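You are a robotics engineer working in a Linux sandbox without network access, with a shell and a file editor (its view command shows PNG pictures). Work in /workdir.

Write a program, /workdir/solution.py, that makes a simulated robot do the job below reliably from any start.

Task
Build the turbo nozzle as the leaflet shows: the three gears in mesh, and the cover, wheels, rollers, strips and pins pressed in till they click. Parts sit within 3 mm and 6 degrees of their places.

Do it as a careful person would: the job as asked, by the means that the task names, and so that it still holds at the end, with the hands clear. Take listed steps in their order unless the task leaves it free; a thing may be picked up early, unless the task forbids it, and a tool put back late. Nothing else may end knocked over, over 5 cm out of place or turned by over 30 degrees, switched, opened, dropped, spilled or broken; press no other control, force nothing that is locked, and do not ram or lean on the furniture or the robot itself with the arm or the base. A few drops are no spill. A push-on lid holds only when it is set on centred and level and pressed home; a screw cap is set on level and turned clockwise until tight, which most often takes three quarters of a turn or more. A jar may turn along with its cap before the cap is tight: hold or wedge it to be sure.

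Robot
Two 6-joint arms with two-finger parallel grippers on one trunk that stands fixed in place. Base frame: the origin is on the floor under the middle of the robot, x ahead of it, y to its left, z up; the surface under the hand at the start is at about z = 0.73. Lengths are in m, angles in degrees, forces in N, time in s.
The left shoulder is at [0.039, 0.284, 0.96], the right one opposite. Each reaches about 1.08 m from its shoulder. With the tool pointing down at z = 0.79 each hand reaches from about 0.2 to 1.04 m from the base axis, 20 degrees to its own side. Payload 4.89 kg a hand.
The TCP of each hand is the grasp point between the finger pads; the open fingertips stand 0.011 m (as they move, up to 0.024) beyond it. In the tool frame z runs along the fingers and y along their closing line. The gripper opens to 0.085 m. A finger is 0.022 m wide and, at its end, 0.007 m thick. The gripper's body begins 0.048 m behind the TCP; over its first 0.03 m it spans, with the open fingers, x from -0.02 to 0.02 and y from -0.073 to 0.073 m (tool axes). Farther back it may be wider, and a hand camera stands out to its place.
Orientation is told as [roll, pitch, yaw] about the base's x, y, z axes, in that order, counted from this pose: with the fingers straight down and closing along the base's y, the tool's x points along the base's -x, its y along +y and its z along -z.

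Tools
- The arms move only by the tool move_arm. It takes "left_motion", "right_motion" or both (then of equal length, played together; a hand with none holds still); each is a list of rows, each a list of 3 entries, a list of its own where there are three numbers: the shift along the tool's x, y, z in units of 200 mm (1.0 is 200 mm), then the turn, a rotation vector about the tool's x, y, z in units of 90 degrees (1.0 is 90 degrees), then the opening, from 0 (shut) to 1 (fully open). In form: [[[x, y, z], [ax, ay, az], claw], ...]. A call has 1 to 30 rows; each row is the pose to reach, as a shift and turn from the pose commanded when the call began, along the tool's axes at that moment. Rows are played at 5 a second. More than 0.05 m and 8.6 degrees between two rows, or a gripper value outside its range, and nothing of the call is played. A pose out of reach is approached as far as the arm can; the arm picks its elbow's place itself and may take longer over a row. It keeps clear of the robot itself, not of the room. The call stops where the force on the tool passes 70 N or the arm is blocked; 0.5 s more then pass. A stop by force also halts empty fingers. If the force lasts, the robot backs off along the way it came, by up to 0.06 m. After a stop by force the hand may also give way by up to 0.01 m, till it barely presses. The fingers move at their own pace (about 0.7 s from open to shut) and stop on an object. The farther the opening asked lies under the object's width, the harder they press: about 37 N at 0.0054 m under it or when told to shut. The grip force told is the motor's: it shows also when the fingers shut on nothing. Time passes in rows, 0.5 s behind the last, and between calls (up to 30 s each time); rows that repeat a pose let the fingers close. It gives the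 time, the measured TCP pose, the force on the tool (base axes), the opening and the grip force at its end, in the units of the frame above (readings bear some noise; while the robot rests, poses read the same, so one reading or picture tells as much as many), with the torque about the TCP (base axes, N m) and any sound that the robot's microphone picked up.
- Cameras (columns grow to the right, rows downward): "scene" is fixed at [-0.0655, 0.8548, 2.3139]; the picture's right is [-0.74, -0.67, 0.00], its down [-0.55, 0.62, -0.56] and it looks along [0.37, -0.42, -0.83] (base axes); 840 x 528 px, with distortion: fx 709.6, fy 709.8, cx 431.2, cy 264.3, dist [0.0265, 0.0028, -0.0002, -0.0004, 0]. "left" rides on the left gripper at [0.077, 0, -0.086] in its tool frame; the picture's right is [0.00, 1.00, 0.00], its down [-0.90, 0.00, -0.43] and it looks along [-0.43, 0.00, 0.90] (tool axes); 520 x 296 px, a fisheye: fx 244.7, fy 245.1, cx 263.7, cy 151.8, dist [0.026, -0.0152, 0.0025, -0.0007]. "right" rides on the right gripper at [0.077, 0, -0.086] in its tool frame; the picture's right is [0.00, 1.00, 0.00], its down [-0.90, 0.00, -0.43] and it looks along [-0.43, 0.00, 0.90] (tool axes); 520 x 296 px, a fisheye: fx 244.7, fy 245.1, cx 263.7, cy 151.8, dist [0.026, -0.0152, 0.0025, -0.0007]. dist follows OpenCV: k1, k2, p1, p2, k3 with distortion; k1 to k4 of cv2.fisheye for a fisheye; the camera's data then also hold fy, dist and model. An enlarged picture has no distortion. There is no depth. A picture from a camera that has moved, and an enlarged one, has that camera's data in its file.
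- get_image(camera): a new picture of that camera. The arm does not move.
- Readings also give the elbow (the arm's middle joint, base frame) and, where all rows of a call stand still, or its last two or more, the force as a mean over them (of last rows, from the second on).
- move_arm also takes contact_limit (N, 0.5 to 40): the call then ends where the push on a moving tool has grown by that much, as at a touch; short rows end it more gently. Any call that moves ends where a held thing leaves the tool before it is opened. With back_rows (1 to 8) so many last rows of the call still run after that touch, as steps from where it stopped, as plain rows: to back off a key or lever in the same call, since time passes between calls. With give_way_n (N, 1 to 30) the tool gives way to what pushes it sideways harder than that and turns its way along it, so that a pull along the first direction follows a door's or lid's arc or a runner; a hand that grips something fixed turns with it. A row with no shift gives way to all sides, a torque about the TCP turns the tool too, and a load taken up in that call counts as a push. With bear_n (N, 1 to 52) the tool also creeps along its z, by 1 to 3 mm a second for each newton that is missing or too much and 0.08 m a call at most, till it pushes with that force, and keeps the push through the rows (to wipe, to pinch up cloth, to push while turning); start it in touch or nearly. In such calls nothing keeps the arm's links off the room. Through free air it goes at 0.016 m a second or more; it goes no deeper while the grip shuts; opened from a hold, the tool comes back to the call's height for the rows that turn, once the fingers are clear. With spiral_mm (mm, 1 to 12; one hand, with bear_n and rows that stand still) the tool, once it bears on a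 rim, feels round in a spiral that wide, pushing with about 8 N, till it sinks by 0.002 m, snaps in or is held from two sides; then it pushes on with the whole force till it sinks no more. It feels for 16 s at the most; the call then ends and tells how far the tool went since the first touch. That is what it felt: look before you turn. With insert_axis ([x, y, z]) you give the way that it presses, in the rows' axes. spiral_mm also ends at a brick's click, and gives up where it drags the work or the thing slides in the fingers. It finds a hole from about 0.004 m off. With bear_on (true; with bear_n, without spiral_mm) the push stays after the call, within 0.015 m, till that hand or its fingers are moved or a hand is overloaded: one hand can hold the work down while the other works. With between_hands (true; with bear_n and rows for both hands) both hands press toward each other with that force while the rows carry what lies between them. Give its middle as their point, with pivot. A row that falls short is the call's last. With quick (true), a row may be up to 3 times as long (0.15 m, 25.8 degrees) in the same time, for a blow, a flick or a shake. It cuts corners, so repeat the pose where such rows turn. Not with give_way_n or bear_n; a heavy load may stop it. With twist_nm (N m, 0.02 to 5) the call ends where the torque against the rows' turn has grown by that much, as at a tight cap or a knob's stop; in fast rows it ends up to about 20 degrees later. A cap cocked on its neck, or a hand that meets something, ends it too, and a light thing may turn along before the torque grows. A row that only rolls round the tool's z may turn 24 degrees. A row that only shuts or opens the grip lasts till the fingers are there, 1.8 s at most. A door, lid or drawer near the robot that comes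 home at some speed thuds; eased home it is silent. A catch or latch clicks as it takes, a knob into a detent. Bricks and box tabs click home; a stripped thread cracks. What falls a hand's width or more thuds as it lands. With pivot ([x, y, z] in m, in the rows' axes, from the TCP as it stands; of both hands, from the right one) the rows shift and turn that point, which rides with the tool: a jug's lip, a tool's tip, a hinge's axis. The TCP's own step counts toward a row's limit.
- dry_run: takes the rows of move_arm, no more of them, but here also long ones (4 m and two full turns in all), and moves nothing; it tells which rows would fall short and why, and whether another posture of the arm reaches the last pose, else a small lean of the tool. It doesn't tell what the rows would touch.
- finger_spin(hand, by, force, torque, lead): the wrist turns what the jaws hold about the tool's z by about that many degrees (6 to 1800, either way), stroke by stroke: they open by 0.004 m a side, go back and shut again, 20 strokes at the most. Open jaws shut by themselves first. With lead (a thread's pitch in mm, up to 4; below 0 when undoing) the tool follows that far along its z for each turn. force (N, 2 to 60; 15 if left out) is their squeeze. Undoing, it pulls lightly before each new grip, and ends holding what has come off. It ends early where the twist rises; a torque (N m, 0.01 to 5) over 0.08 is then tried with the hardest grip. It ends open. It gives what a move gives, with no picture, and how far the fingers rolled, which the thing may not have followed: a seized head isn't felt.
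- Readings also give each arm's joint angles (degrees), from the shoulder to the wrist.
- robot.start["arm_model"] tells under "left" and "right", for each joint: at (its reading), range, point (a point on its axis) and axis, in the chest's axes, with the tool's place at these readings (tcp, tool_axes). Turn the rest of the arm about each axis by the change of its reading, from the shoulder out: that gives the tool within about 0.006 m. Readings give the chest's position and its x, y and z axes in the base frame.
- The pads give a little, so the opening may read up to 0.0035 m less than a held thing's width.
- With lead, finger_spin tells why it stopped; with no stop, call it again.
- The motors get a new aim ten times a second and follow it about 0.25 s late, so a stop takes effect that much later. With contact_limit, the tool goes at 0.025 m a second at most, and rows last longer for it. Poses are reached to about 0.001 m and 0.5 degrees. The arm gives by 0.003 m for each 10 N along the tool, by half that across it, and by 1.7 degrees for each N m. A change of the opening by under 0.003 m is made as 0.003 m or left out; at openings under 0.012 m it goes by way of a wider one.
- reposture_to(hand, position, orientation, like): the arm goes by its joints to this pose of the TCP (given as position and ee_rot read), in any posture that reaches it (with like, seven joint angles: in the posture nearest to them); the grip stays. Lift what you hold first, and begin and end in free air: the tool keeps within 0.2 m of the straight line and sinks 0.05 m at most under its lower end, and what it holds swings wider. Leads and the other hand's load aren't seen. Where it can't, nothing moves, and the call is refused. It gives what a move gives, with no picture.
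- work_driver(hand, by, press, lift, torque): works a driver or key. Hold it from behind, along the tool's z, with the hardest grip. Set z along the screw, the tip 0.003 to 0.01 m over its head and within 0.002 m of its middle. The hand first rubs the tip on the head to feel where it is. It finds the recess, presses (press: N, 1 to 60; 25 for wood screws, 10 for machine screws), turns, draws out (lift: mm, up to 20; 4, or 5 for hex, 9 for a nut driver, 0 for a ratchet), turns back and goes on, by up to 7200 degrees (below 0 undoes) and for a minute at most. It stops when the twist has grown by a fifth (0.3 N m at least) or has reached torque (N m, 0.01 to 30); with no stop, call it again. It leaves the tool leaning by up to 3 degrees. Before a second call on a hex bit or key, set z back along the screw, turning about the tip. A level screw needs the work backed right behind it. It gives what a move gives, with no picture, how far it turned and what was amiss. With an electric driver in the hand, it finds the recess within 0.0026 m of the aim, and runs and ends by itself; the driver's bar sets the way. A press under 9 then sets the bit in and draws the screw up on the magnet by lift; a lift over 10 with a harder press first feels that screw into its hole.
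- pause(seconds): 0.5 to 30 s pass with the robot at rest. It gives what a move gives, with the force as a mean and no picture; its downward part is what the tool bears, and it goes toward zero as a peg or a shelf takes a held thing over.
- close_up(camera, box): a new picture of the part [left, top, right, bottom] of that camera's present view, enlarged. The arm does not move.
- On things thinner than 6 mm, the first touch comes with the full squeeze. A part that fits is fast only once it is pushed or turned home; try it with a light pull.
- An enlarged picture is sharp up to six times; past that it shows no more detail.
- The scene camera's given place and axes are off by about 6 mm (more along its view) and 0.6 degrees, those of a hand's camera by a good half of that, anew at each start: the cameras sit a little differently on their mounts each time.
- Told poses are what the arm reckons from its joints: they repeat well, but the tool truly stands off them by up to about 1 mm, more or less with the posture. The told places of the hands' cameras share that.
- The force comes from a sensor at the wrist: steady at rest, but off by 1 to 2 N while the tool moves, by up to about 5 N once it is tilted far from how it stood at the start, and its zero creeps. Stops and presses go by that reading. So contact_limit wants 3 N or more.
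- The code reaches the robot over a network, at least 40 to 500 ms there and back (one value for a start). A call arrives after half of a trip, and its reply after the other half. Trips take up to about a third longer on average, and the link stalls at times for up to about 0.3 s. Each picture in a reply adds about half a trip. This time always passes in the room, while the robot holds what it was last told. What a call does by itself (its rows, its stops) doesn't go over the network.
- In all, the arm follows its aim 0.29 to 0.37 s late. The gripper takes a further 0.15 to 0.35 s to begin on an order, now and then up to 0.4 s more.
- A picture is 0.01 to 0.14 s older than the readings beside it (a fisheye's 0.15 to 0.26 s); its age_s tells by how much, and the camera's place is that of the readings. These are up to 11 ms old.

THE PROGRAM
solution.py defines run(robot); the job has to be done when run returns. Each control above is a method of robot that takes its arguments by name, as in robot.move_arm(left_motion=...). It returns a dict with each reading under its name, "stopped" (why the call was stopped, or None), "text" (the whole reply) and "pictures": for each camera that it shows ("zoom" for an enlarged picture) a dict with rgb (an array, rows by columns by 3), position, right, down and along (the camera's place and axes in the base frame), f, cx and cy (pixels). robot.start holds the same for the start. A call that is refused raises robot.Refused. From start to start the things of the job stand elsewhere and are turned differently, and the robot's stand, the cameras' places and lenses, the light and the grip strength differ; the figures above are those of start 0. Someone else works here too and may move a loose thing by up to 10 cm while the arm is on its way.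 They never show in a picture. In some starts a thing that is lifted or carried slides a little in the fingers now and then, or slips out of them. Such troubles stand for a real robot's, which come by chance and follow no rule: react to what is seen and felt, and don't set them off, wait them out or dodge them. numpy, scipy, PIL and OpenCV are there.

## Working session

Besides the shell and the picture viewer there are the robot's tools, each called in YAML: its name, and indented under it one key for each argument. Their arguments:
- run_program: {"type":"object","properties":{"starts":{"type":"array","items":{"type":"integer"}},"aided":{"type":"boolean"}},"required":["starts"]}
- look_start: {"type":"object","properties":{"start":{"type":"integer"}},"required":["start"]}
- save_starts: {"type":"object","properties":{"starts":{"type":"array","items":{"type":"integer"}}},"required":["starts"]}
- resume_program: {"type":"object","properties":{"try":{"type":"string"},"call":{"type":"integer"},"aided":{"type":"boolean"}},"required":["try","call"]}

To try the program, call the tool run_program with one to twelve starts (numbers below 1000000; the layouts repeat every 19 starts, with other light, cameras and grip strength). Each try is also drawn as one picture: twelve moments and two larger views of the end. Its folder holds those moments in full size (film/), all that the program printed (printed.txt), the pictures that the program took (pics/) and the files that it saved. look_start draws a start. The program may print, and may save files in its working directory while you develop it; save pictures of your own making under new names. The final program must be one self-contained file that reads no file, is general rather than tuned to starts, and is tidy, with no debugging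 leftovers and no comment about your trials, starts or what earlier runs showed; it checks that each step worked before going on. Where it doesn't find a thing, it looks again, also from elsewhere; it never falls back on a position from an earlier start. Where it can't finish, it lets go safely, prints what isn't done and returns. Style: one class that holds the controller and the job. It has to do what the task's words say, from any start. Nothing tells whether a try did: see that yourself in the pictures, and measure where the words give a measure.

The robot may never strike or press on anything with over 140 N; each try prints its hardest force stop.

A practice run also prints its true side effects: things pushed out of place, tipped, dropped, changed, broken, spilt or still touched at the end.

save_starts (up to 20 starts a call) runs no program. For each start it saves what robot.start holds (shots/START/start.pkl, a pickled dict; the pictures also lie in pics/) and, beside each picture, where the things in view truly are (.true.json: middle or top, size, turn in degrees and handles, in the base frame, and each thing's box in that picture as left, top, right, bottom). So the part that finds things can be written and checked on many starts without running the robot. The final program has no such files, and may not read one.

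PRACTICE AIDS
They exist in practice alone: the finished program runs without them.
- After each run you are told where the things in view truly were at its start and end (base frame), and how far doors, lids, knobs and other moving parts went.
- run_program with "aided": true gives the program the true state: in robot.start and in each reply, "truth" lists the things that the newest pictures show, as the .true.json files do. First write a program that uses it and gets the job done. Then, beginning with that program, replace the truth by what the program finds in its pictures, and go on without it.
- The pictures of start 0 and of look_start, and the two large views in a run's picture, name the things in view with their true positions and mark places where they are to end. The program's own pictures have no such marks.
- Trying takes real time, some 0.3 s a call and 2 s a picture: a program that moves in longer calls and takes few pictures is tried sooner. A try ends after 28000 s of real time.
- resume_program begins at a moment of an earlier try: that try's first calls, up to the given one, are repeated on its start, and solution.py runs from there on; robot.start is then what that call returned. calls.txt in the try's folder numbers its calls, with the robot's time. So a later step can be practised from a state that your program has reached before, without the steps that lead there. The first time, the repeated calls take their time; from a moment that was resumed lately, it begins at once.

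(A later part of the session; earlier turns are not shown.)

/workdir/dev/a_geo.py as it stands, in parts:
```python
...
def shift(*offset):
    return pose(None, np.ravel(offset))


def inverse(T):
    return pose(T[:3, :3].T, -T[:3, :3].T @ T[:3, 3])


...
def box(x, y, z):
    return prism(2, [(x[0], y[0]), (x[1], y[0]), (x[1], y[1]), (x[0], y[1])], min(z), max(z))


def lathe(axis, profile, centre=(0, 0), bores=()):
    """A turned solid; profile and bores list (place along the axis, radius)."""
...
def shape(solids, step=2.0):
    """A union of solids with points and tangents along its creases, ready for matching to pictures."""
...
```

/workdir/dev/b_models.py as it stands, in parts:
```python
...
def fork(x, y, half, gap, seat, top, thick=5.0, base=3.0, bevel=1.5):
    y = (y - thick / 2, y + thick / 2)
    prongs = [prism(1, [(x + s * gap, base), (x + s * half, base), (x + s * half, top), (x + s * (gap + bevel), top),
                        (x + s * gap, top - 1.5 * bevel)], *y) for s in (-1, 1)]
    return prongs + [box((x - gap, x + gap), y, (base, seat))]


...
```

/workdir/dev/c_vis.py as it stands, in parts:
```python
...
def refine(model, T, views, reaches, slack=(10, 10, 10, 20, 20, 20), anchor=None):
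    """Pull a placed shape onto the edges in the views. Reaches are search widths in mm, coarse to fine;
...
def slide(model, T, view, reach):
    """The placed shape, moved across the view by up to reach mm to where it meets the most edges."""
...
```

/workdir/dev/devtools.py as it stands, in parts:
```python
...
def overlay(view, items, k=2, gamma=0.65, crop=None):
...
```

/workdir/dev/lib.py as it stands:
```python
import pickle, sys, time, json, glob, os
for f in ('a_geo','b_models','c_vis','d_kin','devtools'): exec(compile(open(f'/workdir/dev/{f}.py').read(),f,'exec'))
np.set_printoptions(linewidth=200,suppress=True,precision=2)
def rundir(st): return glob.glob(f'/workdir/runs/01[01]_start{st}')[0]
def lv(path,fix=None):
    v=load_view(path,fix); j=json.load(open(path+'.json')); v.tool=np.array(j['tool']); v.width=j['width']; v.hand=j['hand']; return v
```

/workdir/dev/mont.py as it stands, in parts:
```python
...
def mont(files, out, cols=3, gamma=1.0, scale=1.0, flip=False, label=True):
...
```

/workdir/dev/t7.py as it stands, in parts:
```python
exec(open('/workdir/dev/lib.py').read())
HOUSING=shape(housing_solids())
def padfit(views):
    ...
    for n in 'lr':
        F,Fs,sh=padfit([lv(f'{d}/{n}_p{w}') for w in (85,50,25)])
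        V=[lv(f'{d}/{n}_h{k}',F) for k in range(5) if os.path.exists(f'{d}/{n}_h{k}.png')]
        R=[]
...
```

run_program:
  starts: [0,2,4,7,9,11,12,13,14,15,16,18]

```text
start 0: the program ran to its end; ended at 136 s after 99 calls; force stops 0; side effects: none; picture: runs/012_start0/film.png
truly, at the start (base frame, m): white bearing block middle [0.587, 0.433, 0.759], turned -54.0 degrees; white bearing block middle [0.504, 0.358, 0.747], turned -161.0 degrees; brush roll middle [0.925, 0.405, 0.746], turned -78.0 degrees; idler gear middle [0.654, 0.344, 0.755], turned 116.0 degrees; yellow turbine middle [0.69, 0.247, 0.764], turned -90.0 degrees; nozzle sole middle [0.77, -0.195, 0.755], turned -90.0 degrees; large rear wheel middle [0.782, 0.006, 0.753], turned -157.0 degrees; small blue roller middle [0.64, -0.136, 0.751], turned 40.0 degrees; bristle strip middle [0.499, -0.011, 0.743], turned -125.0 degrees; red lock pin middle [0.491, -0.165, 0.746], turned 169.0 degrees; large rear wheel middle [0.661, -0.24, 0.753], turned -157.0 degrees; small blue roller middle [0.599, -0.217, 0.751], turned 95.0 degrees; bristle strip middle [0.582, -0.337, 0.748], turned 94.0 degrees; red lock pin middle [0.649, -0.344, 0.751], turned 58.0 degrees; clear turbine cover middle [0.511, 0.261, 0.755], turned 167.0 degrees; nozzle housing middle [0.639, 0.04, 0.763], turned -90.0 degrees
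truly, at the end (base frame, m): white bearing block middle [0.587, 0.433, 0.759], turned -54.0 degrees; white bearing block middle [0.504, 0.358, 0.747], turned -161.0 degrees; brush roll middle [0.925, 0.405, 0.746], turned -78.0 degrees; idler gear middle [0.654, 0.344, 0.755], turned 116.0 degrees; yellow turbine middle [0.69, 0.247, 0.764], turned -90.0 degrees; nozzle sole middle [0.77, -0.195, 0.755], turned -90.0 degrees; large rear wheel middle [0.782, 0.006, 0.753], turned -157.0 degrees; small blue roller middle [0.64, -0.136, 0.751], turned 40.0 degrees; bristle strip middle [0.499, -0.011, 0.743], turned -125.0 degrees; red lock pin middle [0.491, -0.165, 0.746], turned 169.0 degrees; large rear wheel middle [0.661, -0.24, 0.753], turned -157.0 degrees; small blue roller middle [0.599, -0.217, 0.751], turned 95.0 degrees; bristle strip middle [0.582, -0.337, 0.748], turned 94.0 degrees; red lock pin middle [0.649, -0.344, 0.751], turned 58.0 degrees; clear turbine cover middle [0.511, 0.261, 0.755], turned 167.0 degrees

start 2: the program ran to its end; ended at 148 s after 99 calls; force stops 0; side effects: none; picture: runs/012_start2/film.png
truly, at the start (base frame, m): white bearing block middle [0.578, 0.285, 0.759], turned -73.0 degrees; white bearing block middle [0.592, 0.358, 0.747], turned -37.0 degrees; brush roll middle [0.72, 0.21, 0.761], turned -90.0 degrees; idler gear middle [0.633, 0.305, 0.755], turned -25.0 degrees; yellow turbine middle [0.598, 0.13, 0.762], turned 163.0 degrees; nozzle sole middle [0.72, -0.295, 0.755], turned -90.0 degrees; large rear wheel middle [0.609, -0.266, 0.753], turned 179.0 degrees; small blue roller middle [0.733, -0.098, 0.751], turned 97.0 degrees; bristle strip middle [0.46, -0.231, 0.747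], turned 148.0 degrees; red lock pin middle [0.704, -0.464, 0.751], turned 16.0 degrees; large rear wheel middle [0.534, -0.301, 0.753], turned 179.0 degrees; small blue roller middle [0.442, -0.303, 0.739], turned 76.0 degrees; bristle strip middle [0.428, -0.46, 0.736], turned -103.0 degrees; red lock pin middle [0.809, -0.384, 0.739], turned -90.0 degrees; clear turbine cover middle [0.502, 0.151, 0.758], turned -113.0 degrees; nozzle housing middle [0.589, -0.06, 0.763], turned -90.0 degrees
truly, at the end (base frame, m): white bearing block middle [0.578, 0.285, 0.759], turned -73.0 degrees; white bearing block middle [0.592, 0.358, 0.747], turned -37.0 degrees; brush roll middle [0.72, 0.21, 0.761], turned -90.0 degrees; idler gear middle [0.633, 0.305, 0.755], turned -25.0 degrees; yellow turbine middle [0.598, 0.13, 0.762], turned 163.0 degrees; nozzle sole middle [0.72, -0.295, 0.755], turned -90.0 degrees; large rear wheel middle [0.609, -0.266, 0.753], turned 179.0 degrees; small blue roller middle [0.733, -0.098, 0.751], turned 97.0 degrees; bristle strip middle [0.46, -0.231, 0.747], turned 148.0 degrees; red lock pin middle [0.704, -0.464, 0.751], turned 16.0 degrees; large rear wheel middle [0.534, -0.301, 0.753], turned 179.0 degrees; small blue roller middle [0.442, -0.303, 0.739], turned 76.0 degrees; bristle strip middle [0.428, -0.46, 0.736], turned -103.0 degrees; red lock pin middle [0.809, -0.384, 0.739], turned -90.0 degrees; clear turbine cover middle [0.502, 0.151, 0.758], turned -113.0 degrees

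start 4: the program ran to its end; ended at 126 s after 99 calls; force stops 0; side effects: none; picture: runs/012_start4/film.png
truly, at the start (base frame, m): white bearing block middle [0.562, 0.176, 0.759], turned -151.0 degrees; white bearing block middle [0.583, 0.407, 0.747], turned -25.0 degrees; brush roll middle [0.766, 0.28, 0.757], turned -179.0 degrees; idler gear middle [0.407, 0.028, 0.739], turned 17.0 degrees; yellow turbine middle [0.64, 0.198, 0.764], turned -90.0 degrees; nozzle sole middle [0.72, -0.245, 0.755], turned -90.0 degrees; large rear wheel middle [0.614, -0.188, 0.753], turned -5.0 degrees; small blue roller middle [0.729, 0.089, 0.751], turned -10.0 degrees; bristle strip middle [0.521, -0.219, 0.748], turned -78.0 degrees; red lock pin middle [0.61, -0.274, 0.751], turned 144.0 degrees; large rear wheel middle [0.59, -0.399, 0.753], turned -5.0 degrees; small blue roller middle [0.663, -0.301, 0.751], turned -175.0 degrees; bristle strip middle [0.396, -0.348, 0.736], turned -7.0 degrees; red lock pin middle [0.46, -0.217, 0.743], turned -162.0 degrees; clear turbine cover middle [0.547, 0.262, 0.758], turned 47.0 degrees; nozzle housing middle [0.589, -0.01, 0.763], turned -90.0 degrees
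truly, at the end (base frame, m): white bearing block middle [0.562, 0.176, 0.759], turned -151.0 degrees; white bearing block middle [0.583, 0.407, 0.747], turned -25.0 degrees; brush roll middle [0.766, 0.28, 0.757], turned -179.0 degrees; idler gear middle [0.407, 0.028, 0.739], turned 17.0 degrees; yellow turbine middle [0.64, 0.198, 0.764], turned -90.0 degrees; nozzle sole middle [0.72, -0.245, 0.755], turned -90.0 degrees; large rear wheel middle [0.614, -0.188, 0.753], turned -5.0 degrees; small blue roller middle [0.729, 0.089, 0.751], turned -10.0 degrees; bristle strip middle [0.521, -0.219, 0.748], turned -78.0 degrees; red lock pin middle [0.61, -0.274, 0.751], turned 144.0 degrees; large rear wheel middle [0.59, -0.399, 0.753], turned -5.0 degrees; small blue roller middle [0.663, -0.301, 0.751], turned -175.0 degrees; bristle strip middle [0.396, -0.348, 0.736], turned -7.0 degrees; red lock pin middle [0.46, -0.217, 0.743], turned -162.0 degrees; clear turbine cover middle [0.547, 0.262, 0.758], turned 47.0 degrees

start 7: the program ran to its end; ended at 144 s after 99 calls; force stops 0; side effects: none; picture: runs/012_start7/film.png
truly, at the start (base frame, m): white bearing block middle [0.602, 0.236, 0.759], turned -12.0 degrees; white bearing block middle [0.474, 0.346, 0.743], turned 87.0 degrees; brush roll middle [0.825, 0.34, 0.756], turned -20.0 degrees; idler gear middle [0.68, 0.407, 0.755], turned 141.0 degrees; yellow turbine middle [0.69, 0.248, 0.764], turned -90.0 degrees; nozzle sole middle [0.77, -0.195, 0.755], turned -90.0 degrees; large rear wheel middle [0.69, -0.16, 0.763], turned -90.0 degrees; small blue roller middle [0.769, -0.005, 0.751], turned -63.0 degrees; bristle strip middle [0.619, -0.264, 0.748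], turned -10.0 degrees; red lock pin middle [0.704, -0.334, 0.751], turned 13.0 degrees; large rear wheel middle [0.499, -0.119, 0.742], turned -180.0 degrees; small blue roller middle [0.477, -0.018, 0.739], turned 178.0 degrees; bristle strip middle [0.599, -0.365, 0.746], turned -164.0 degrees; red lock pin middle [0.645, -0.22, 0.751], turned 40.0 degrees; clear turbine cover middle [0.502, 0.425, 0.754], turned -151.0 degrees; nozzle housing middle [0.639, 0.04, 0.763], turned -90.0 degrees
truly, at the end (base frame, m): white bearing block middle [0.602, 0.236, 0.759], turned -12.0 degrees; white bearing block middle [0.474, 0.346, 0.743], turned 87.0 degrees; brush roll middle [0.825, 0.34, 0.756], turned -20.0 degrees; idler gear middle [0.68, 0.407, 0.755], turned 141.0 degrees; yellow turbine middle [0.69, 0.248, 0.764], turned -90.0 degrees; nozzle sole middle [0.77, -0.195, 0.755], turned -90.0 degrees; large rear wheel middle [0.69, -0.16, 0.763], turned -90.0 degrees; small blue roller middle [0.769, -0.005, 0.751], turned -63.0 degrees; bristle strip middle [0.619, -0.264, 0.748], turned -10.0 degrees; red lock pin middle [0.704, -0.334, 0.751], turned 13.0 degrees; large rear wheel middle [0.499, -0.119, 0.742], turned -180.0 degrees; small blue roller middle [0.477, -0.018, 0.739], turned 178.0 degrees; bristle strip middle [0.599, -0.365, 0.746], turned -164.0 degrees; red lock pin middle [0.645, -0.22, 0.751], turned 40.0 degrees; clear turbine cover middle [0.502, 0.425, 0.754], turned -151.0 degrees

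start 9: the program ran to its end; ended at 153 s after 99 calls; force stops 0; side effects: none; picture: runs/012_start9/film.png
truly, at the start (base frame, m): white bearing block middle [0.551, 0.475, 0.736], turned 55.0 degrees; white bearing block middle [0.553, 0.386, 0.759], turned -50.0 degrees; brush roll middle [0.8, 0.341, 0.757], turned -26.0 degrees; idler gear middle [0.656, 0.297, 0.755], turned -137.0 degrees; yellow turbine middle [0.795, 0.005, 0.762], turned -65.0 degrees; nozzle sole middle [0.77, -0.195, 0.755], turned -90.0 degrees; large rear wheel middle [0.703, -0.197, 0.753], turned -27.0 degrees; small blue roller middle [0.62, -0.16, 0.754], turned -90.0 degrees; bristle strip middle [0.582, -0.169, 0.748], turned -96.0 degrees; red lock pin middle [0.803, -0.375, 0.739], turned -118.0 degrees; large rear wheel middle [0.498, -0.156, 0.742], turned -180.0 degrees; small blue roller middle [0.664, -0.292, 0.751], turned 44.0 degrees; bristle strip middle [0.595, -0.35, 0.748], turned 2.0 degrees; red lock pin middle [0.716, -0.326, 0.751], turned -46.0 degrees; clear turbine cover middle [0.51, 0.264, 0.754], turned 34.0 degrees; nozzle housing middle [0.639, 0.04, 0.763], turned -90.0 degrees
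truly, at the end (base frame, m): white bearing block middle [0.551, 0.475, 0.736], turned 55.0 degrees; white bearing block middle [0.553, 0.386, 0.759], turned -50.0 degrees; brush roll middle [0.8, 0.341, 0.757], turned -26.0 degrees; idler gear middle [0.656, 0.297, 0.755], turned -137.0 degrees; yellow turbine middle [0.795, 0.005, 0.762], turned -65.0 degrees; nozzle sole middle [0.77, -0.195, 0.755], turned -90.0 degrees; large rear wheel middle [0.703, -0.197, 0.753], turned -27.0 degrees; small blue roller middle [0.62, -0.16, 0.754], turned -90.0 degrees; bristle strip middle [0.582, -0.169, 0.748], turned -96.0 degrees; red lock pin middle [0.803, -0.375, 0.739], turned -118.0 degrees; large rear wheel middle [0.498, -0.156, 0.742], turned -180.0 degrees; small blue roller middle [0.664, -0.292, 0.751], turned 44.0 degrees; bristle strip middle [0.595, -0.35, 0.748], turned 2.0 degrees; red lock pin middle [0.716, -0.326, 0.751], turned -46.0 degrees; clear turbine cover middle [0.51, 0.264, 0.754], turned 34.0 degrees

start 11: the program ran to its end; ended at 132 s after 99 calls; force stops 0; side effects: none; picture: runs/012_start11/film.png
truly, at the start (base frame, m): white bearing block middle [0.645, 0.523, 0.736], turned 145.0 degrees; white bearing block middle [0.683, 0.521, 0.736], turned -56.0 degrees; brush roll middle [0.76, 0.463, 0.758], turned -86.0 degrees; idler gear middle [0.88, 0.346, 0.743], turned -65.0 degrees; yellow turbine middle [0.802, 0.299, 0.762], turned 49.0 degrees; nozzle sole middle [0.82, -0.145, 0.755], turned -90.0 degrees; large rear wheel middle [0.74, -0.11, 0.763], turned -90.0 degrees; small blue roller middle [0.853, 0.066, 0.751], turned -122.0 degrees; bristle strip middle [0.554, -0.149, 0.742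], turned -90.0 degrees; red lock pin middle [0.693, -0.325, 0.739], turned 63.0 degrees; large rear wheel middle [0.645, -0.148, 0.753], turned 175.0 degrees; small blue roller middle [0.745, -0.283, 0.751], turned 154.0 degrees; bristle strip middle [0.578, -0.33, 0.736], turned 2.0 degrees; red lock pin middle [0.542, -0.038, 0.739], turned -170.0 degrees; clear turbine cover middle [0.559, 0.389, 0.753], turned 118.0 degrees; nozzle housing middle [0.689, 0.09, 0.763], turned -90.0 degrees
truly, at the end (base frame, m): white bearing block middle [0.645, 0.523, 0.736], turned 145.0 degrees; white bearing block middle [0.683, 0.521, 0.736], turned -56.0 degrees; brush roll middle [0.76, 0.463, 0.758], turned -86.0 degrees; idler gear middle [0.88, 0.346, 0.743], turned -65.0 degrees; yellow turbine middle [0.802, 0.299, 0.762], turned 49.0 degrees; nozzle sole middle [0.82, -0.145, 0.755], turned -90.0 degrees; large rear wheel middle [0.74, -0.11, 0.763], turned -90.0 degrees; small blue roller middle [0.853, 0.066, 0.751], turned -122.0 degrees; bristle strip middle [0.554, -0.149, 0.742], turned -90.0 degrees; red lock pin middle [0.693, -0.325, 0.739], turned 63.0 degrees; large rear wheel middle [0.645, -0.148, 0.753], turned 175.0 degrees; small blue roller middle [0.745, -0.283, 0.751], turned 154.0 degrees; bristle strip middle [0.578, -0.33, 0.736], turned 2.0 degrees; red lock pin middle [0.542, -0.038, 0.739], turned -170.0 degrees; clear turbine cover middle [0.559, 0.389, 0.753], turned 118.0 degrees

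start 12: the program ran to its end; ended at 134 s after 99 calls; force stops 0; side effects: none; picture: runs/012_start12/film.png
truly, at the start (base frame, m): white bearing block middle [0.42, 0.313, 0.743], turned -93.0 degrees; white bearing block middle [0.558, 0.299, 0.759], turned -143.0 degrees; brush roll middle [0.901, 0.443, 0.746], turned -59.0 degrees; idler gear middle [0.648, 0.406, 0.755], turned -76.0 degrees; yellow turbine middle [0.723, 0.082, 0.762], turned 106.0 degrees; nozzle sole middle [0.72, -0.195, 0.755], turned -90.0 degrees; large rear wheel middle [0.656, -0.19, 0.753], turned -160.0 degrees; small blue roller middle [0.57, -0.16, 0.754], turned -90.0 degrees; bristle strip middle [0.452, -0.105, 0.744], turned -115.0 degrees; red lock pin middle [0.61, -0.403, 0.739], turned -163.0 degrees; large rear wheel middle [0.475, -0.181, 0.753], turned -160.0 degrees; small blue roller middle [0.666, -0.377, 0.739], turned -174.0 degrees; bristle strip middle [0.482, -0.295, 0.748], turned -25.0 degrees; red lock pin middle [0.54, -0.122, 0.751], turned -41.0 degrees; clear turbine cover middle [0.525, 0.415, 0.758], turned -174.0 degrees; nozzle leaflet middle [0.88, 0.04, 0.863], turned -90.0 degrees
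truly, at the end (base frame, m): white bearing block middle [0.42, 0.313, 0.743], turned -93.0 degrees; white bearing block middle [0.558, 0.299, 0.759], turned -143.0 degrees; brush roll middle [0.901, 0.443, 0.746], turned -59.0 degrees; idler gear middle [0.648, 0.406, 0.755], turned -76.0 degrees; yellow turbine middle [0.723, 0.082, 0.762], turned 106.0 degrees; nozzle sole middle [0.72, -0.195, 0.755], turned -90.0 degrees; large rear wheel middle [0.656, -0.19, 0.753], turned -160.0 degrees; small blue roller middle [0.57, -0.16, 0.754], turned -90.0 degrees; bristle strip middle [0.452, -0.105, 0.744], turned -115.0 degrees; red lock pin middle [0.61, -0.403, 0.739], turned -163.0 degrees; large rear wheel middle [0.475, -0.181, 0.753], turned -160.0 degrees; small blue roller middle [0.666, -0.377, 0.739], turned -174.0 degrees; bristle strip middle [0.482, -0.295, 0.748], turned -25.0 degrees; red lock pin middle [0.54, -0.122, 0.751], turned -41.0 degrees; clear turbine cover middle [0.525, 0.415, 0.758], turned -174.0 degrees

start 13: the program ran to its end; ended at 134 s after 99 calls; force stops 0; side effects: none; picture: runs/012_start13/film.png
truly, at the start (base frame, m): white bearing block middle [0.516, 0.399, 0.759], turned 82.0 degrees; white bearing block middle [0.536, 0.466, 0.759], turned 60.0 degrees; brush roll middle [0.77, 0.36, 0.761], turned -90.0 degrees; idler gear middle [0.721, 0.362, 0.755], turned 32.0 degrees; yellow turbine middle [0.69, 0.297, 0.764], turned -90.0 degrees; nozzle sole middle [0.77, -0.145, 0.755], turned -90.0 degrees; large rear wheel middle [0.69, -0.11, 0.763], turned -90.0 degrees; small blue roller middle [0.791, 0.053, 0.751], turned 151.0 degrees; bristle strip middle [0.741, -0.311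, 0.748], turned -10.0 degrees; red lock pin middle [0.658, -0.188, 0.751], turned 134.0 degrees; large rear wheel middle [0.654, -0.299, 0.753], turned -16.0 degrees; small blue roller middle [0.62, -0.18, 0.754], turned -90.0 degrees; bristle strip middle [0.481, -0.206, 0.741], turned -49.0 degrees; red lock pin middle [0.598, -0.085, 0.751], turned 98.0 degrees; clear turbine cover middle [0.612, 0.472, 0.757], turned 91.0 degrees; nozzle housing middle [0.639, 0.09, 0.763], turned -90.0 degrees
truly, at the end (base frame, m): white bearing block middle [0.516, 0.399, 0.759], turned 82.0 degrees; white bearing block middle [0.536, 0.466, 0.759], turned 60.0 degrees; brush roll middle [0.77, 0.36, 0.761], turned -90.0 degrees; idler gear middle [0.721, 0.362, 0.755], turned 32.0 degrees; yellow turbine middle [0.69, 0.297, 0.764], turned -90.0 degrees; nozzle sole middle [0.77, -0.145, 0.755], turned -90.0 degrees; large rear wheel middle [0.69, -0.11, 0.763], turned -90.0 degrees; small blue roller middle [0.791, 0.053, 0.751], turned 151.0 degrees; bristle strip middle [0.741, -0.311, 0.748], turned -10.0 degrees; red lock pin middle [0.658, -0.188, 0.751], turned 134.0 degrees; large rear wheel middle [0.654, -0.299, 0.753], turned -16.0 degrees; small blue roller middle [0.62, -0.18, 0.754], turned -90.0 degrees; bristle strip middle [0.481, -0.206, 0.741], turned -49.0 degrees; red lock pin middle [0.598, -0.085, 0.751], turned 98.0 degrees; clear turbine cover middle [0.612, 0.472, 0.757], turned 91.0 degrees

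start 14: the program ran to its end; ended at 156 s after 99 calls; force stops 0; side effects: none; picture: runs/012_start14/film.png
truly, at the start (base frame, m): white bearing block middle [0.555, 0.237, 0.759], turned 88.0 degrees; white bearing block middle [0.529, 0.38, 0.759], turned -2.0 degrees; brush roll middle [0.77, 0.26, 0.761], turned -90.0 degrees; idler gear middle [0.729, 0.405, 0.743], turned 55.0 degrees; yellow turbine middle [0.658, 0.199, 0.762], turned 28.0 degrees; nozzle sole middle [0.77, -0.245, 0.755], turned -90.0 degrees; large rear wheel middle [0.715, -0.239, 0.753], turned -163.0 degrees; small blue roller middle [0.655, -0.181, 0.751], turned 94.0 degrees; bristle strip middle [0.513, -0.247, 0.748], turned 138.0 degrees; red lock pin middle [0.479, -0.216, 0.739], turned 86.0 degrees; large rear wheel middle [0.667, -0.303, 0.753], turned -163.0 degrees; small blue roller middle [0.62, -0.28, 0.754], turned -90.0 degrees; bristle strip middle [0.596, -0.438, 0.741], turned -150.0 degrees; red lock pin middle [0.671, -0.39, 0.751], turned -73.0 degrees; clear turbine cover middle [0.505, 0.295, 0.755], turned 13.0 degrees; nozzle housing middle [0.639, -0.01, 0.763], turned -90.0 degrees
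truly, at the end (base frame, m): white bearing block middle [0.555, 0.237, 0.759], turned 88.0 degrees; white bearing block middle [0.529, 0.38, 0.759], turned -2.0 degrees; brush roll middle [0.77, 0.26, 0.761], turned -90.0 degrees; idler gear middle [0.729, 0.405, 0.743], turned 55.0 degrees; yellow turbine middle [0.658, 0.199, 0.762], turned 28.0 degrees; nozzle sole middle [0.77, -0.245, 0.755], turned -90.0 degrees; large rear wheel middle [0.715, -0.239, 0.753], turned -163.0 degrees; small blue roller middle [0.655, -0.181, 0.751], turned 94.0 degrees; bristle strip middle [0.513, -0.247, 0.748], turned 138.0 degrees; red lock pin middle [0.479, -0.216, 0.739], turned 86.0 degrees; large rear wheel middle [0.667, -0.303, 0.753], turned -163.0 degrees; small blue roller middle [0.62, -0.28, 0.754], turned -90.0 degrees; bristle strip middle [0.596, -0.438, 0.741], turned -150.0 degrees; red lock pin middle [0.671, -0.39, 0.751], turned -73.0 degrees; clear turbine cover middle [0.505, 0.295, 0.755], turned 13.0 degrees

start 15: the program ran to its end; ended at 138 s after 99 calls; force stops 0; side effects: none; picture: runs/012_start15/film.png
truly, at the start (base frame, m): white bearing block middle [0.584, 0.373, 0.736], turned 174.0 degrees; white bearing block middle [0.481, 0.136, 0.736], turned -77.0 degrees; brush roll middle [0.8, 0.273, 0.758], turned 68.0 degrees; idler gear middle [0.698, 0.277, 0.755], turned 127.0 degrees; yellow turbine middle [0.69, 0.148, 0.764], turned -90.0 degrees; nozzle sole middle [0.77, -0.295, 0.755], turned -90.0 degrees; large rear wheel middle [0.69, -0.26, 0.763], turned -90.0 degrees; small blue roller middle [0.634, -0.289, 0.751], turned -102.0 degrees; bristle strip middle [0.499, -0.219, 0.747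], turned 90.0 degrees; red lock pin middle [0.729, -0.544, 0.739], turned -116.0 degrees; large rear wheel middle [0.661, -0.387, 0.753], turned -10.0 degrees; small blue roller middle [0.625, -0.452, 0.751], turned 153.0 degrees; bristle strip middle [0.512, -0.438, 0.747], turned 134.0 degrees; red lock pin middle [0.668, -0.453, 0.751], turned 166.0 degrees; clear turbine cover middle [0.535, 0.235, 0.758], turned -82.0 degrees; nozzle housing middle [0.639, -0.06, 0.763], turned -90.0 degrees
truly, at the end (base frame, m): white bearing block middle [0.584, 0.373, 0.736], turned 174.0 degrees; white bearing block middle [0.481, 0.136, 0.736], turned -77.0 degrees; brush roll middle [0.8, 0.273, 0.758], turned 68.0 degrees; idler gear middle [0.698, 0.277, 0.755], turned 127.0 degrees; yellow turbine middle [0.69, 0.148, 0.764], turned -90.0 degrees; nozzle sole middle [0.77, -0.295, 0.755], turned -90.0 degrees; large rear wheel middle [0.69, -0.26, 0.763], turned -90.0 degrees; small blue roller middle [0.634, -0.289, 0.751], turned -102.0 degrees; bristle strip middle [0.499, -0.219, 0.747], turned 90.0 degrees; red lock pin middle [0.729, -0.544, 0.739], turned -116.0 degrees; large rear wheel middle [0.661, -0.387, 0.753], turned -10.0 degrees; small blue roller middle [0.625, -0.452, 0.751], turned 153.0 degrees; bristle strip middle [0.512, -0.438, 0.747], turned 134.0 degrees; red lock pin middle [0.668, -0.453, 0.751], turned 166.0 degrees; clear turbine cover middle [0.535, 0.235, 0.758], turned -82.0 degrees

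start 16: the program ran to its end; ended at 125 s after 99 calls; force stops 0; side effects: none; picture: runs/012_start16/film.png
truly, at the start (base frame, m): white bearing block middle [0.503, 0.272, 0.759], turned -52.0 degrees; white bearing block middle [0.539, 0.357, 0.747], turned 3.0 degrees; brush roll middle [0.879, 0.203, 0.746], turned 23.0 degrees; idler gear middle [0.642, 0.337, 0.755], turned 7.0 degrees; yellow turbine middle [0.639, 0.147, 0.764], turned -90.0 degrees; nozzle sole middle [0.72, -0.295, 0.755], turned -90.0 degrees; large rear wheel middle [0.64, -0.26, 0.763], turned -90.0 degrees; small blue roller middle [0.57, -0.26, 0.754], turned -90.0 degrees; bristle strip middle [0.452, -0.243, 0.745], turned 132.0 degrees; red lock pin middle [0.571, -0.396, 0.759], turned -109.0 degrees; large rear wheel middle [0.624, -0.366, 0.753], turned -160.0 degrees; small blue roller middle [0.526, -0.312, 0.751], turned 51.0 degrees; bristle strip middle [0.455, -0.401, 0.745], turned -7.0 degrees; red lock pin middle [0.673, -0.48, 0.739], turned -136.0 degrees; clear turbine cover middle [0.504, 0.145, 0.758], turned -121.0 degrees; nozzle housing middle [0.589, -0.06, 0.763], turned -90.0 degrees
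truly, at the end (base frame, m): white bearing block middle [0.503, 0.272, 0.759], turned -52.0 degrees; white bearing block middle [0.539, 0.357, 0.747], turned 3.0 degrees; brush roll middle [0.884, 0.207, 0.746], turned 22.0 degrees; idler gear middle [0.642, 0.337, 0.755], turned 7.0 degrees; yellow turbine middle [0.639, 0.147, 0.764], turned -90.0 degrees; nozzle sole middle [0.72, -0.295, 0.755], turned -90.0 degrees; large rear wheel middle [0.64, -0.26, 0.763], turned -90.0 degrees; small blue roller middle [0.57, -0.26, 0.754], turned -90.0 degrees; bristle strip middle [0.452, -0.243, 0.745], turned 132.0 degrees; red lock pin middle [0.571, -0.396, 0.759], turned -109.0 degrees; large rear wheel middle [0.624, -0.366, 0.753], turned -160.0 degrees; small blue roller middle [0.526, -0.312, 0.751], turned 51.0 degrees; bristle strip middle [0.455, -0.401, 0.745], turned -7.0 degrees; red lock pin middle [0.673, -0.48, 0.739], turned -136.0 degrees; clear turbine cover middle [0.504, 0.145, 0.758], turned -121.0 degrees

start 18: the program ran to its end; ended at 126 s after 99 calls; force stops 0; side effects: none; picture: runs/012_start18/film.png
truly, at the start (base frame, m): white bearing block middle [0.654, 0.38, 0.736], turned 53.0 degrees; white bearing block middle [0.734, 0.217, 0.759], turned -87.0 degrees; brush roll middle [0.87, 0.21, 0.761], turned -90.0 degrees; idler gear middle [0.783, 0.334, 0.755], turned -66.0 degrees; yellow turbine middle [0.71, 0.146, 0.762], turned 103.0 degrees; nozzle sole middle [0.87, -0.295, 0.755], turned -90.0 degrees; large rear wheel middle [0.766, -0.237, 0.753], turned -174.0 degrees; small blue roller middle [0.72, -0.26, 0.754], turned -90.0 degrees; bristle strip middle [0.635, -0.262, 0.748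], turned -125.0 degrees; red lock pin middle [0.698, -0.304, 0.751], turned 103.0 degrees; large rear wheel middle [0.76, -0.469, 0.744], turned -90.0 degrees; small blue roller middle [0.574, -0.195, 0.739], turned -30.0 degrees; bristle strip middle [0.516, -0.359, 0.736], turned -56.0 degrees; red lock pin middle [0.754, -0.424, 0.751], turned -128.0 degrees; clear turbine cover middle [0.592, 0.26, 0.753], turned -93.0 degrees; nozzle housing middle [0.739, -0.06, 0.763], turned -90.0 degrees
truly, at the end (base frame, m): white bearing block middle [0.654, 0.38, 0.736], turned 53.0 degrees; white bearing block middle [0.734, 0.217, 0.759], turned -87.0 degrees; brush roll middle [0.87, 0.21, 0.761], turned -90.0 degrees; idler gear middle [0.783, 0.334, 0.755], turned -66.0 degrees; yellow turbine middle [0.71, 0.146, 0.762], turned 103.0 degrees; nozzle sole middle [0.87, -0.295, 0.755], turned -90.0 degrees; large rear wheel middle [0.766, -0.237, 0.753], turned -174.0 degrees; small blue roller middle [0.72, -0.26, 0.754], turned -90.0 degrees; bristle strip middle [0.635, -0.262, 0.748], turned -125.0 degrees; red lock pin middle [0.698, -0.304, 0.751], turned 103.0 degrees; large rear wheel middle [0.76, -0.469, 0.744], turned -90.0 degrees; small blue roller middle [0.574, -0.195, 0.739], turned -30.0 degrees; bristle strip middle [0.516, -0.359, 0.736], turned -56.0 degrees; red lock pin middle [0.754, -0.424, 0.751], turned -128.0 degrees; clear turbine cover middle [0.592, 0.26, 0.753], turned -93.0 degrees
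```

```bash
cd /workdir; python3 - <<'E'
import json,glob,sys
sys.path.insert(0,'dev'); from mont import mont
T=json.load(open('dev/truth.json'))
fs=[]
for st in (0,2,4,7,9,11,12,13,14,15,16,18):
    for k,t in enumerate(T[str(st)]):
        if 'block' in t['name'] or 'idler' in t['name']: fs+=glob.glob(f'runs/012_start{st}/?_t{k:02d}a.png')
mont(fs,'/tmp/m1.png',9,1,0.36,label=False)
E
```

```text
(no output)
```

View /tmp/m1.png

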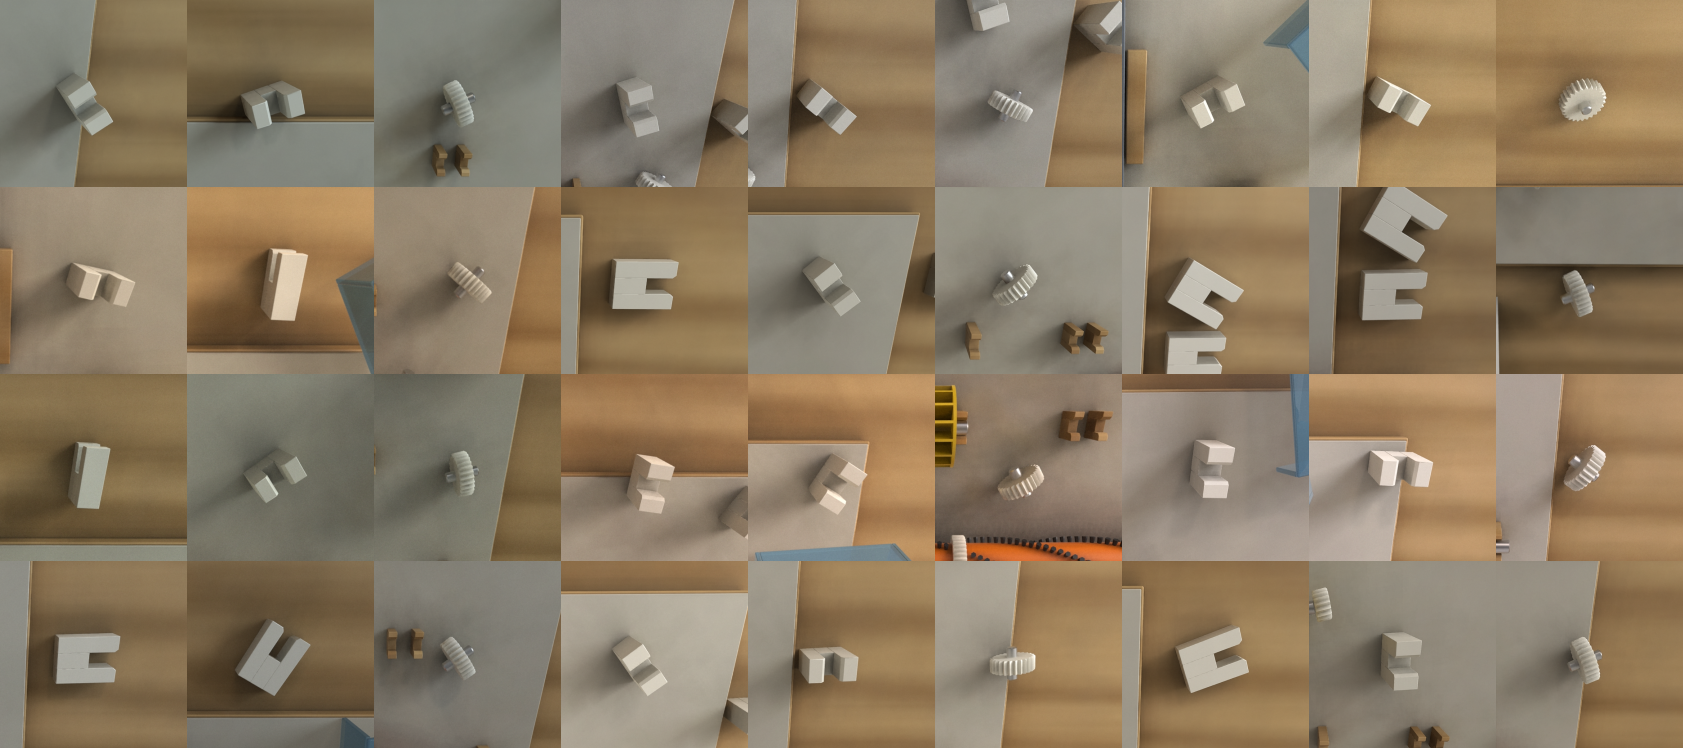

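```bash
cd /workdir; cat >> dev/b_models.py <<'E'


TABLE_LEVEL, BOARD_X, BOARD_Y = -12.0, (-76, 222), (-400, 400)
LEAFLET_FOOT, LEAFLET_RIDGE, LEAFLET_HEIGHT, LEAFLET_HALF, WALL = 242, 339, 253, 210, 440


def fixture_solids():
    """The wooden fences and holders on the board."""
    solids = fork(99, 270 - 97, 8.3, 4.3, 15, 24, base=0)[:0]
    for s in (-1, 1):
        solids += [box(x, (s * 55, s * 110), (0, 7.6)) for x in ((-64.3, -52.3), (94.3, 106.3))]
        solids += [box((-6, 62), (s * 136.3, s * 148.3), (0, 7.6)), lathe(2, [(0, 11), (15, 11)], (64 + s * 35, -335))]
        solids += fork(179, 270 + s * 97, 8.4, 4.4, 15, 24, base=0) + fork(99, 215 + s * 19.4, 7.8, 3.8, 18.5, 27, base=0)
        solids += fork(99, 305 + s * 7, 7.3, 3.3, 12, 19.5, base=0)
        for y in (-200, -270):
            solids += fork(29, y + s * 13, 6.8, 2.8, 9.5, 16.5, base=0) + fork(99, y + s * 9, 7.3, 3.3, 18, 25.5, base=0)
    return solids
E
cat > dev/cal.py <<'E'
exec(open('/workdir/dev/lib.py').read())
src=open('/workdir/dev/t7.py').read(); exec(src[src.index('HOUSING='):src.index('vec=')])
res={}
for d in sorted(glob.glob('/workdir/runs/01[0-2]_start*')):
    if not os.path.exists(d+'/r_p25.png'): continue
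    H0=shift(json.load(open(d+'/H.json')))
    for n in 'lr':
        F,Fs,sh=padfit([lv(f'{d}/{n}_p{w}') for w in (85,50,25)])
        V=[lv(f'{d}/{n}_h{k}',F) for k in range(2)]
        r=refine(HOUSING,slide(HOUSING,H0,V[1],8),V,(3,2,1,0.6,0.4))
        res[os.path.basename(d),n]=(F,r.T)
pickle.dump(res,open('/workdir/dev/cal.pkl','wb'))
E
export OMP_NUM_THREADS=1 OPENBLAS_NUM_THREADS=1; python3 dev/cal.py
cat >> dev/lib.py <<'E'
CAL=pickle.load(open('/workdir/dev/cal.pkl','rb'))
TRUTH=json.load(open('/workdir/dev/truth.json'))
def hv(path):
    """a view in the housing's frame"""
    path=path[:-4] if path.endswith('.png') else path
    run,name=path.split('/')[-2:]; F,H=CAL[run,name[0]]
    v=lv(path,F); v.camera=inverse(H)@v.camera; v.tool=inverse(H)@v.tool; v.H=H; v.run=run; v.start=int(run.split('start')[1]); return v
E
cat > /tmp/t.py <<'E'
exec(open('/workdir/dev/lib.py').read())
FIX=shape(fixture_solids()+[box(BOARD_X,BOARD_Y,(-12,0))])
ims=[]
def pick(st,word,i,ab):
    k=[k for k,t in enumerate(TRUTH[str(st)]) if word in t['name']][i]
    return glob.glob(f'/workdir/runs/012_start{st}/?_t{k:02d}{ab}.png')[0]
for a in ((0,'idler',0,'a'),(9,'idler',0,'a'),(14,'turb',0,'b'),(0,'wheel',1,'a'),(0,'roller',0,'a'),(16,'pin',0,'b'),(11,'turb',0,'b'),(4,'roller',0,'b')):
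    v=hv(pick(*a)); ims.append(overlay(v,[(FIX,np.eye(4))],k=1))
cv2.imwrite('/tmp/o.png',cv2.resize(np.vstack([np.hstack(ims[:4]),np.hstack(ims[4:])]),None,fx=.9,fy=.9,interpolation=cv2.INTER_AREA))
E
python3 /tmp/t.py
```

```text
(no output)
```

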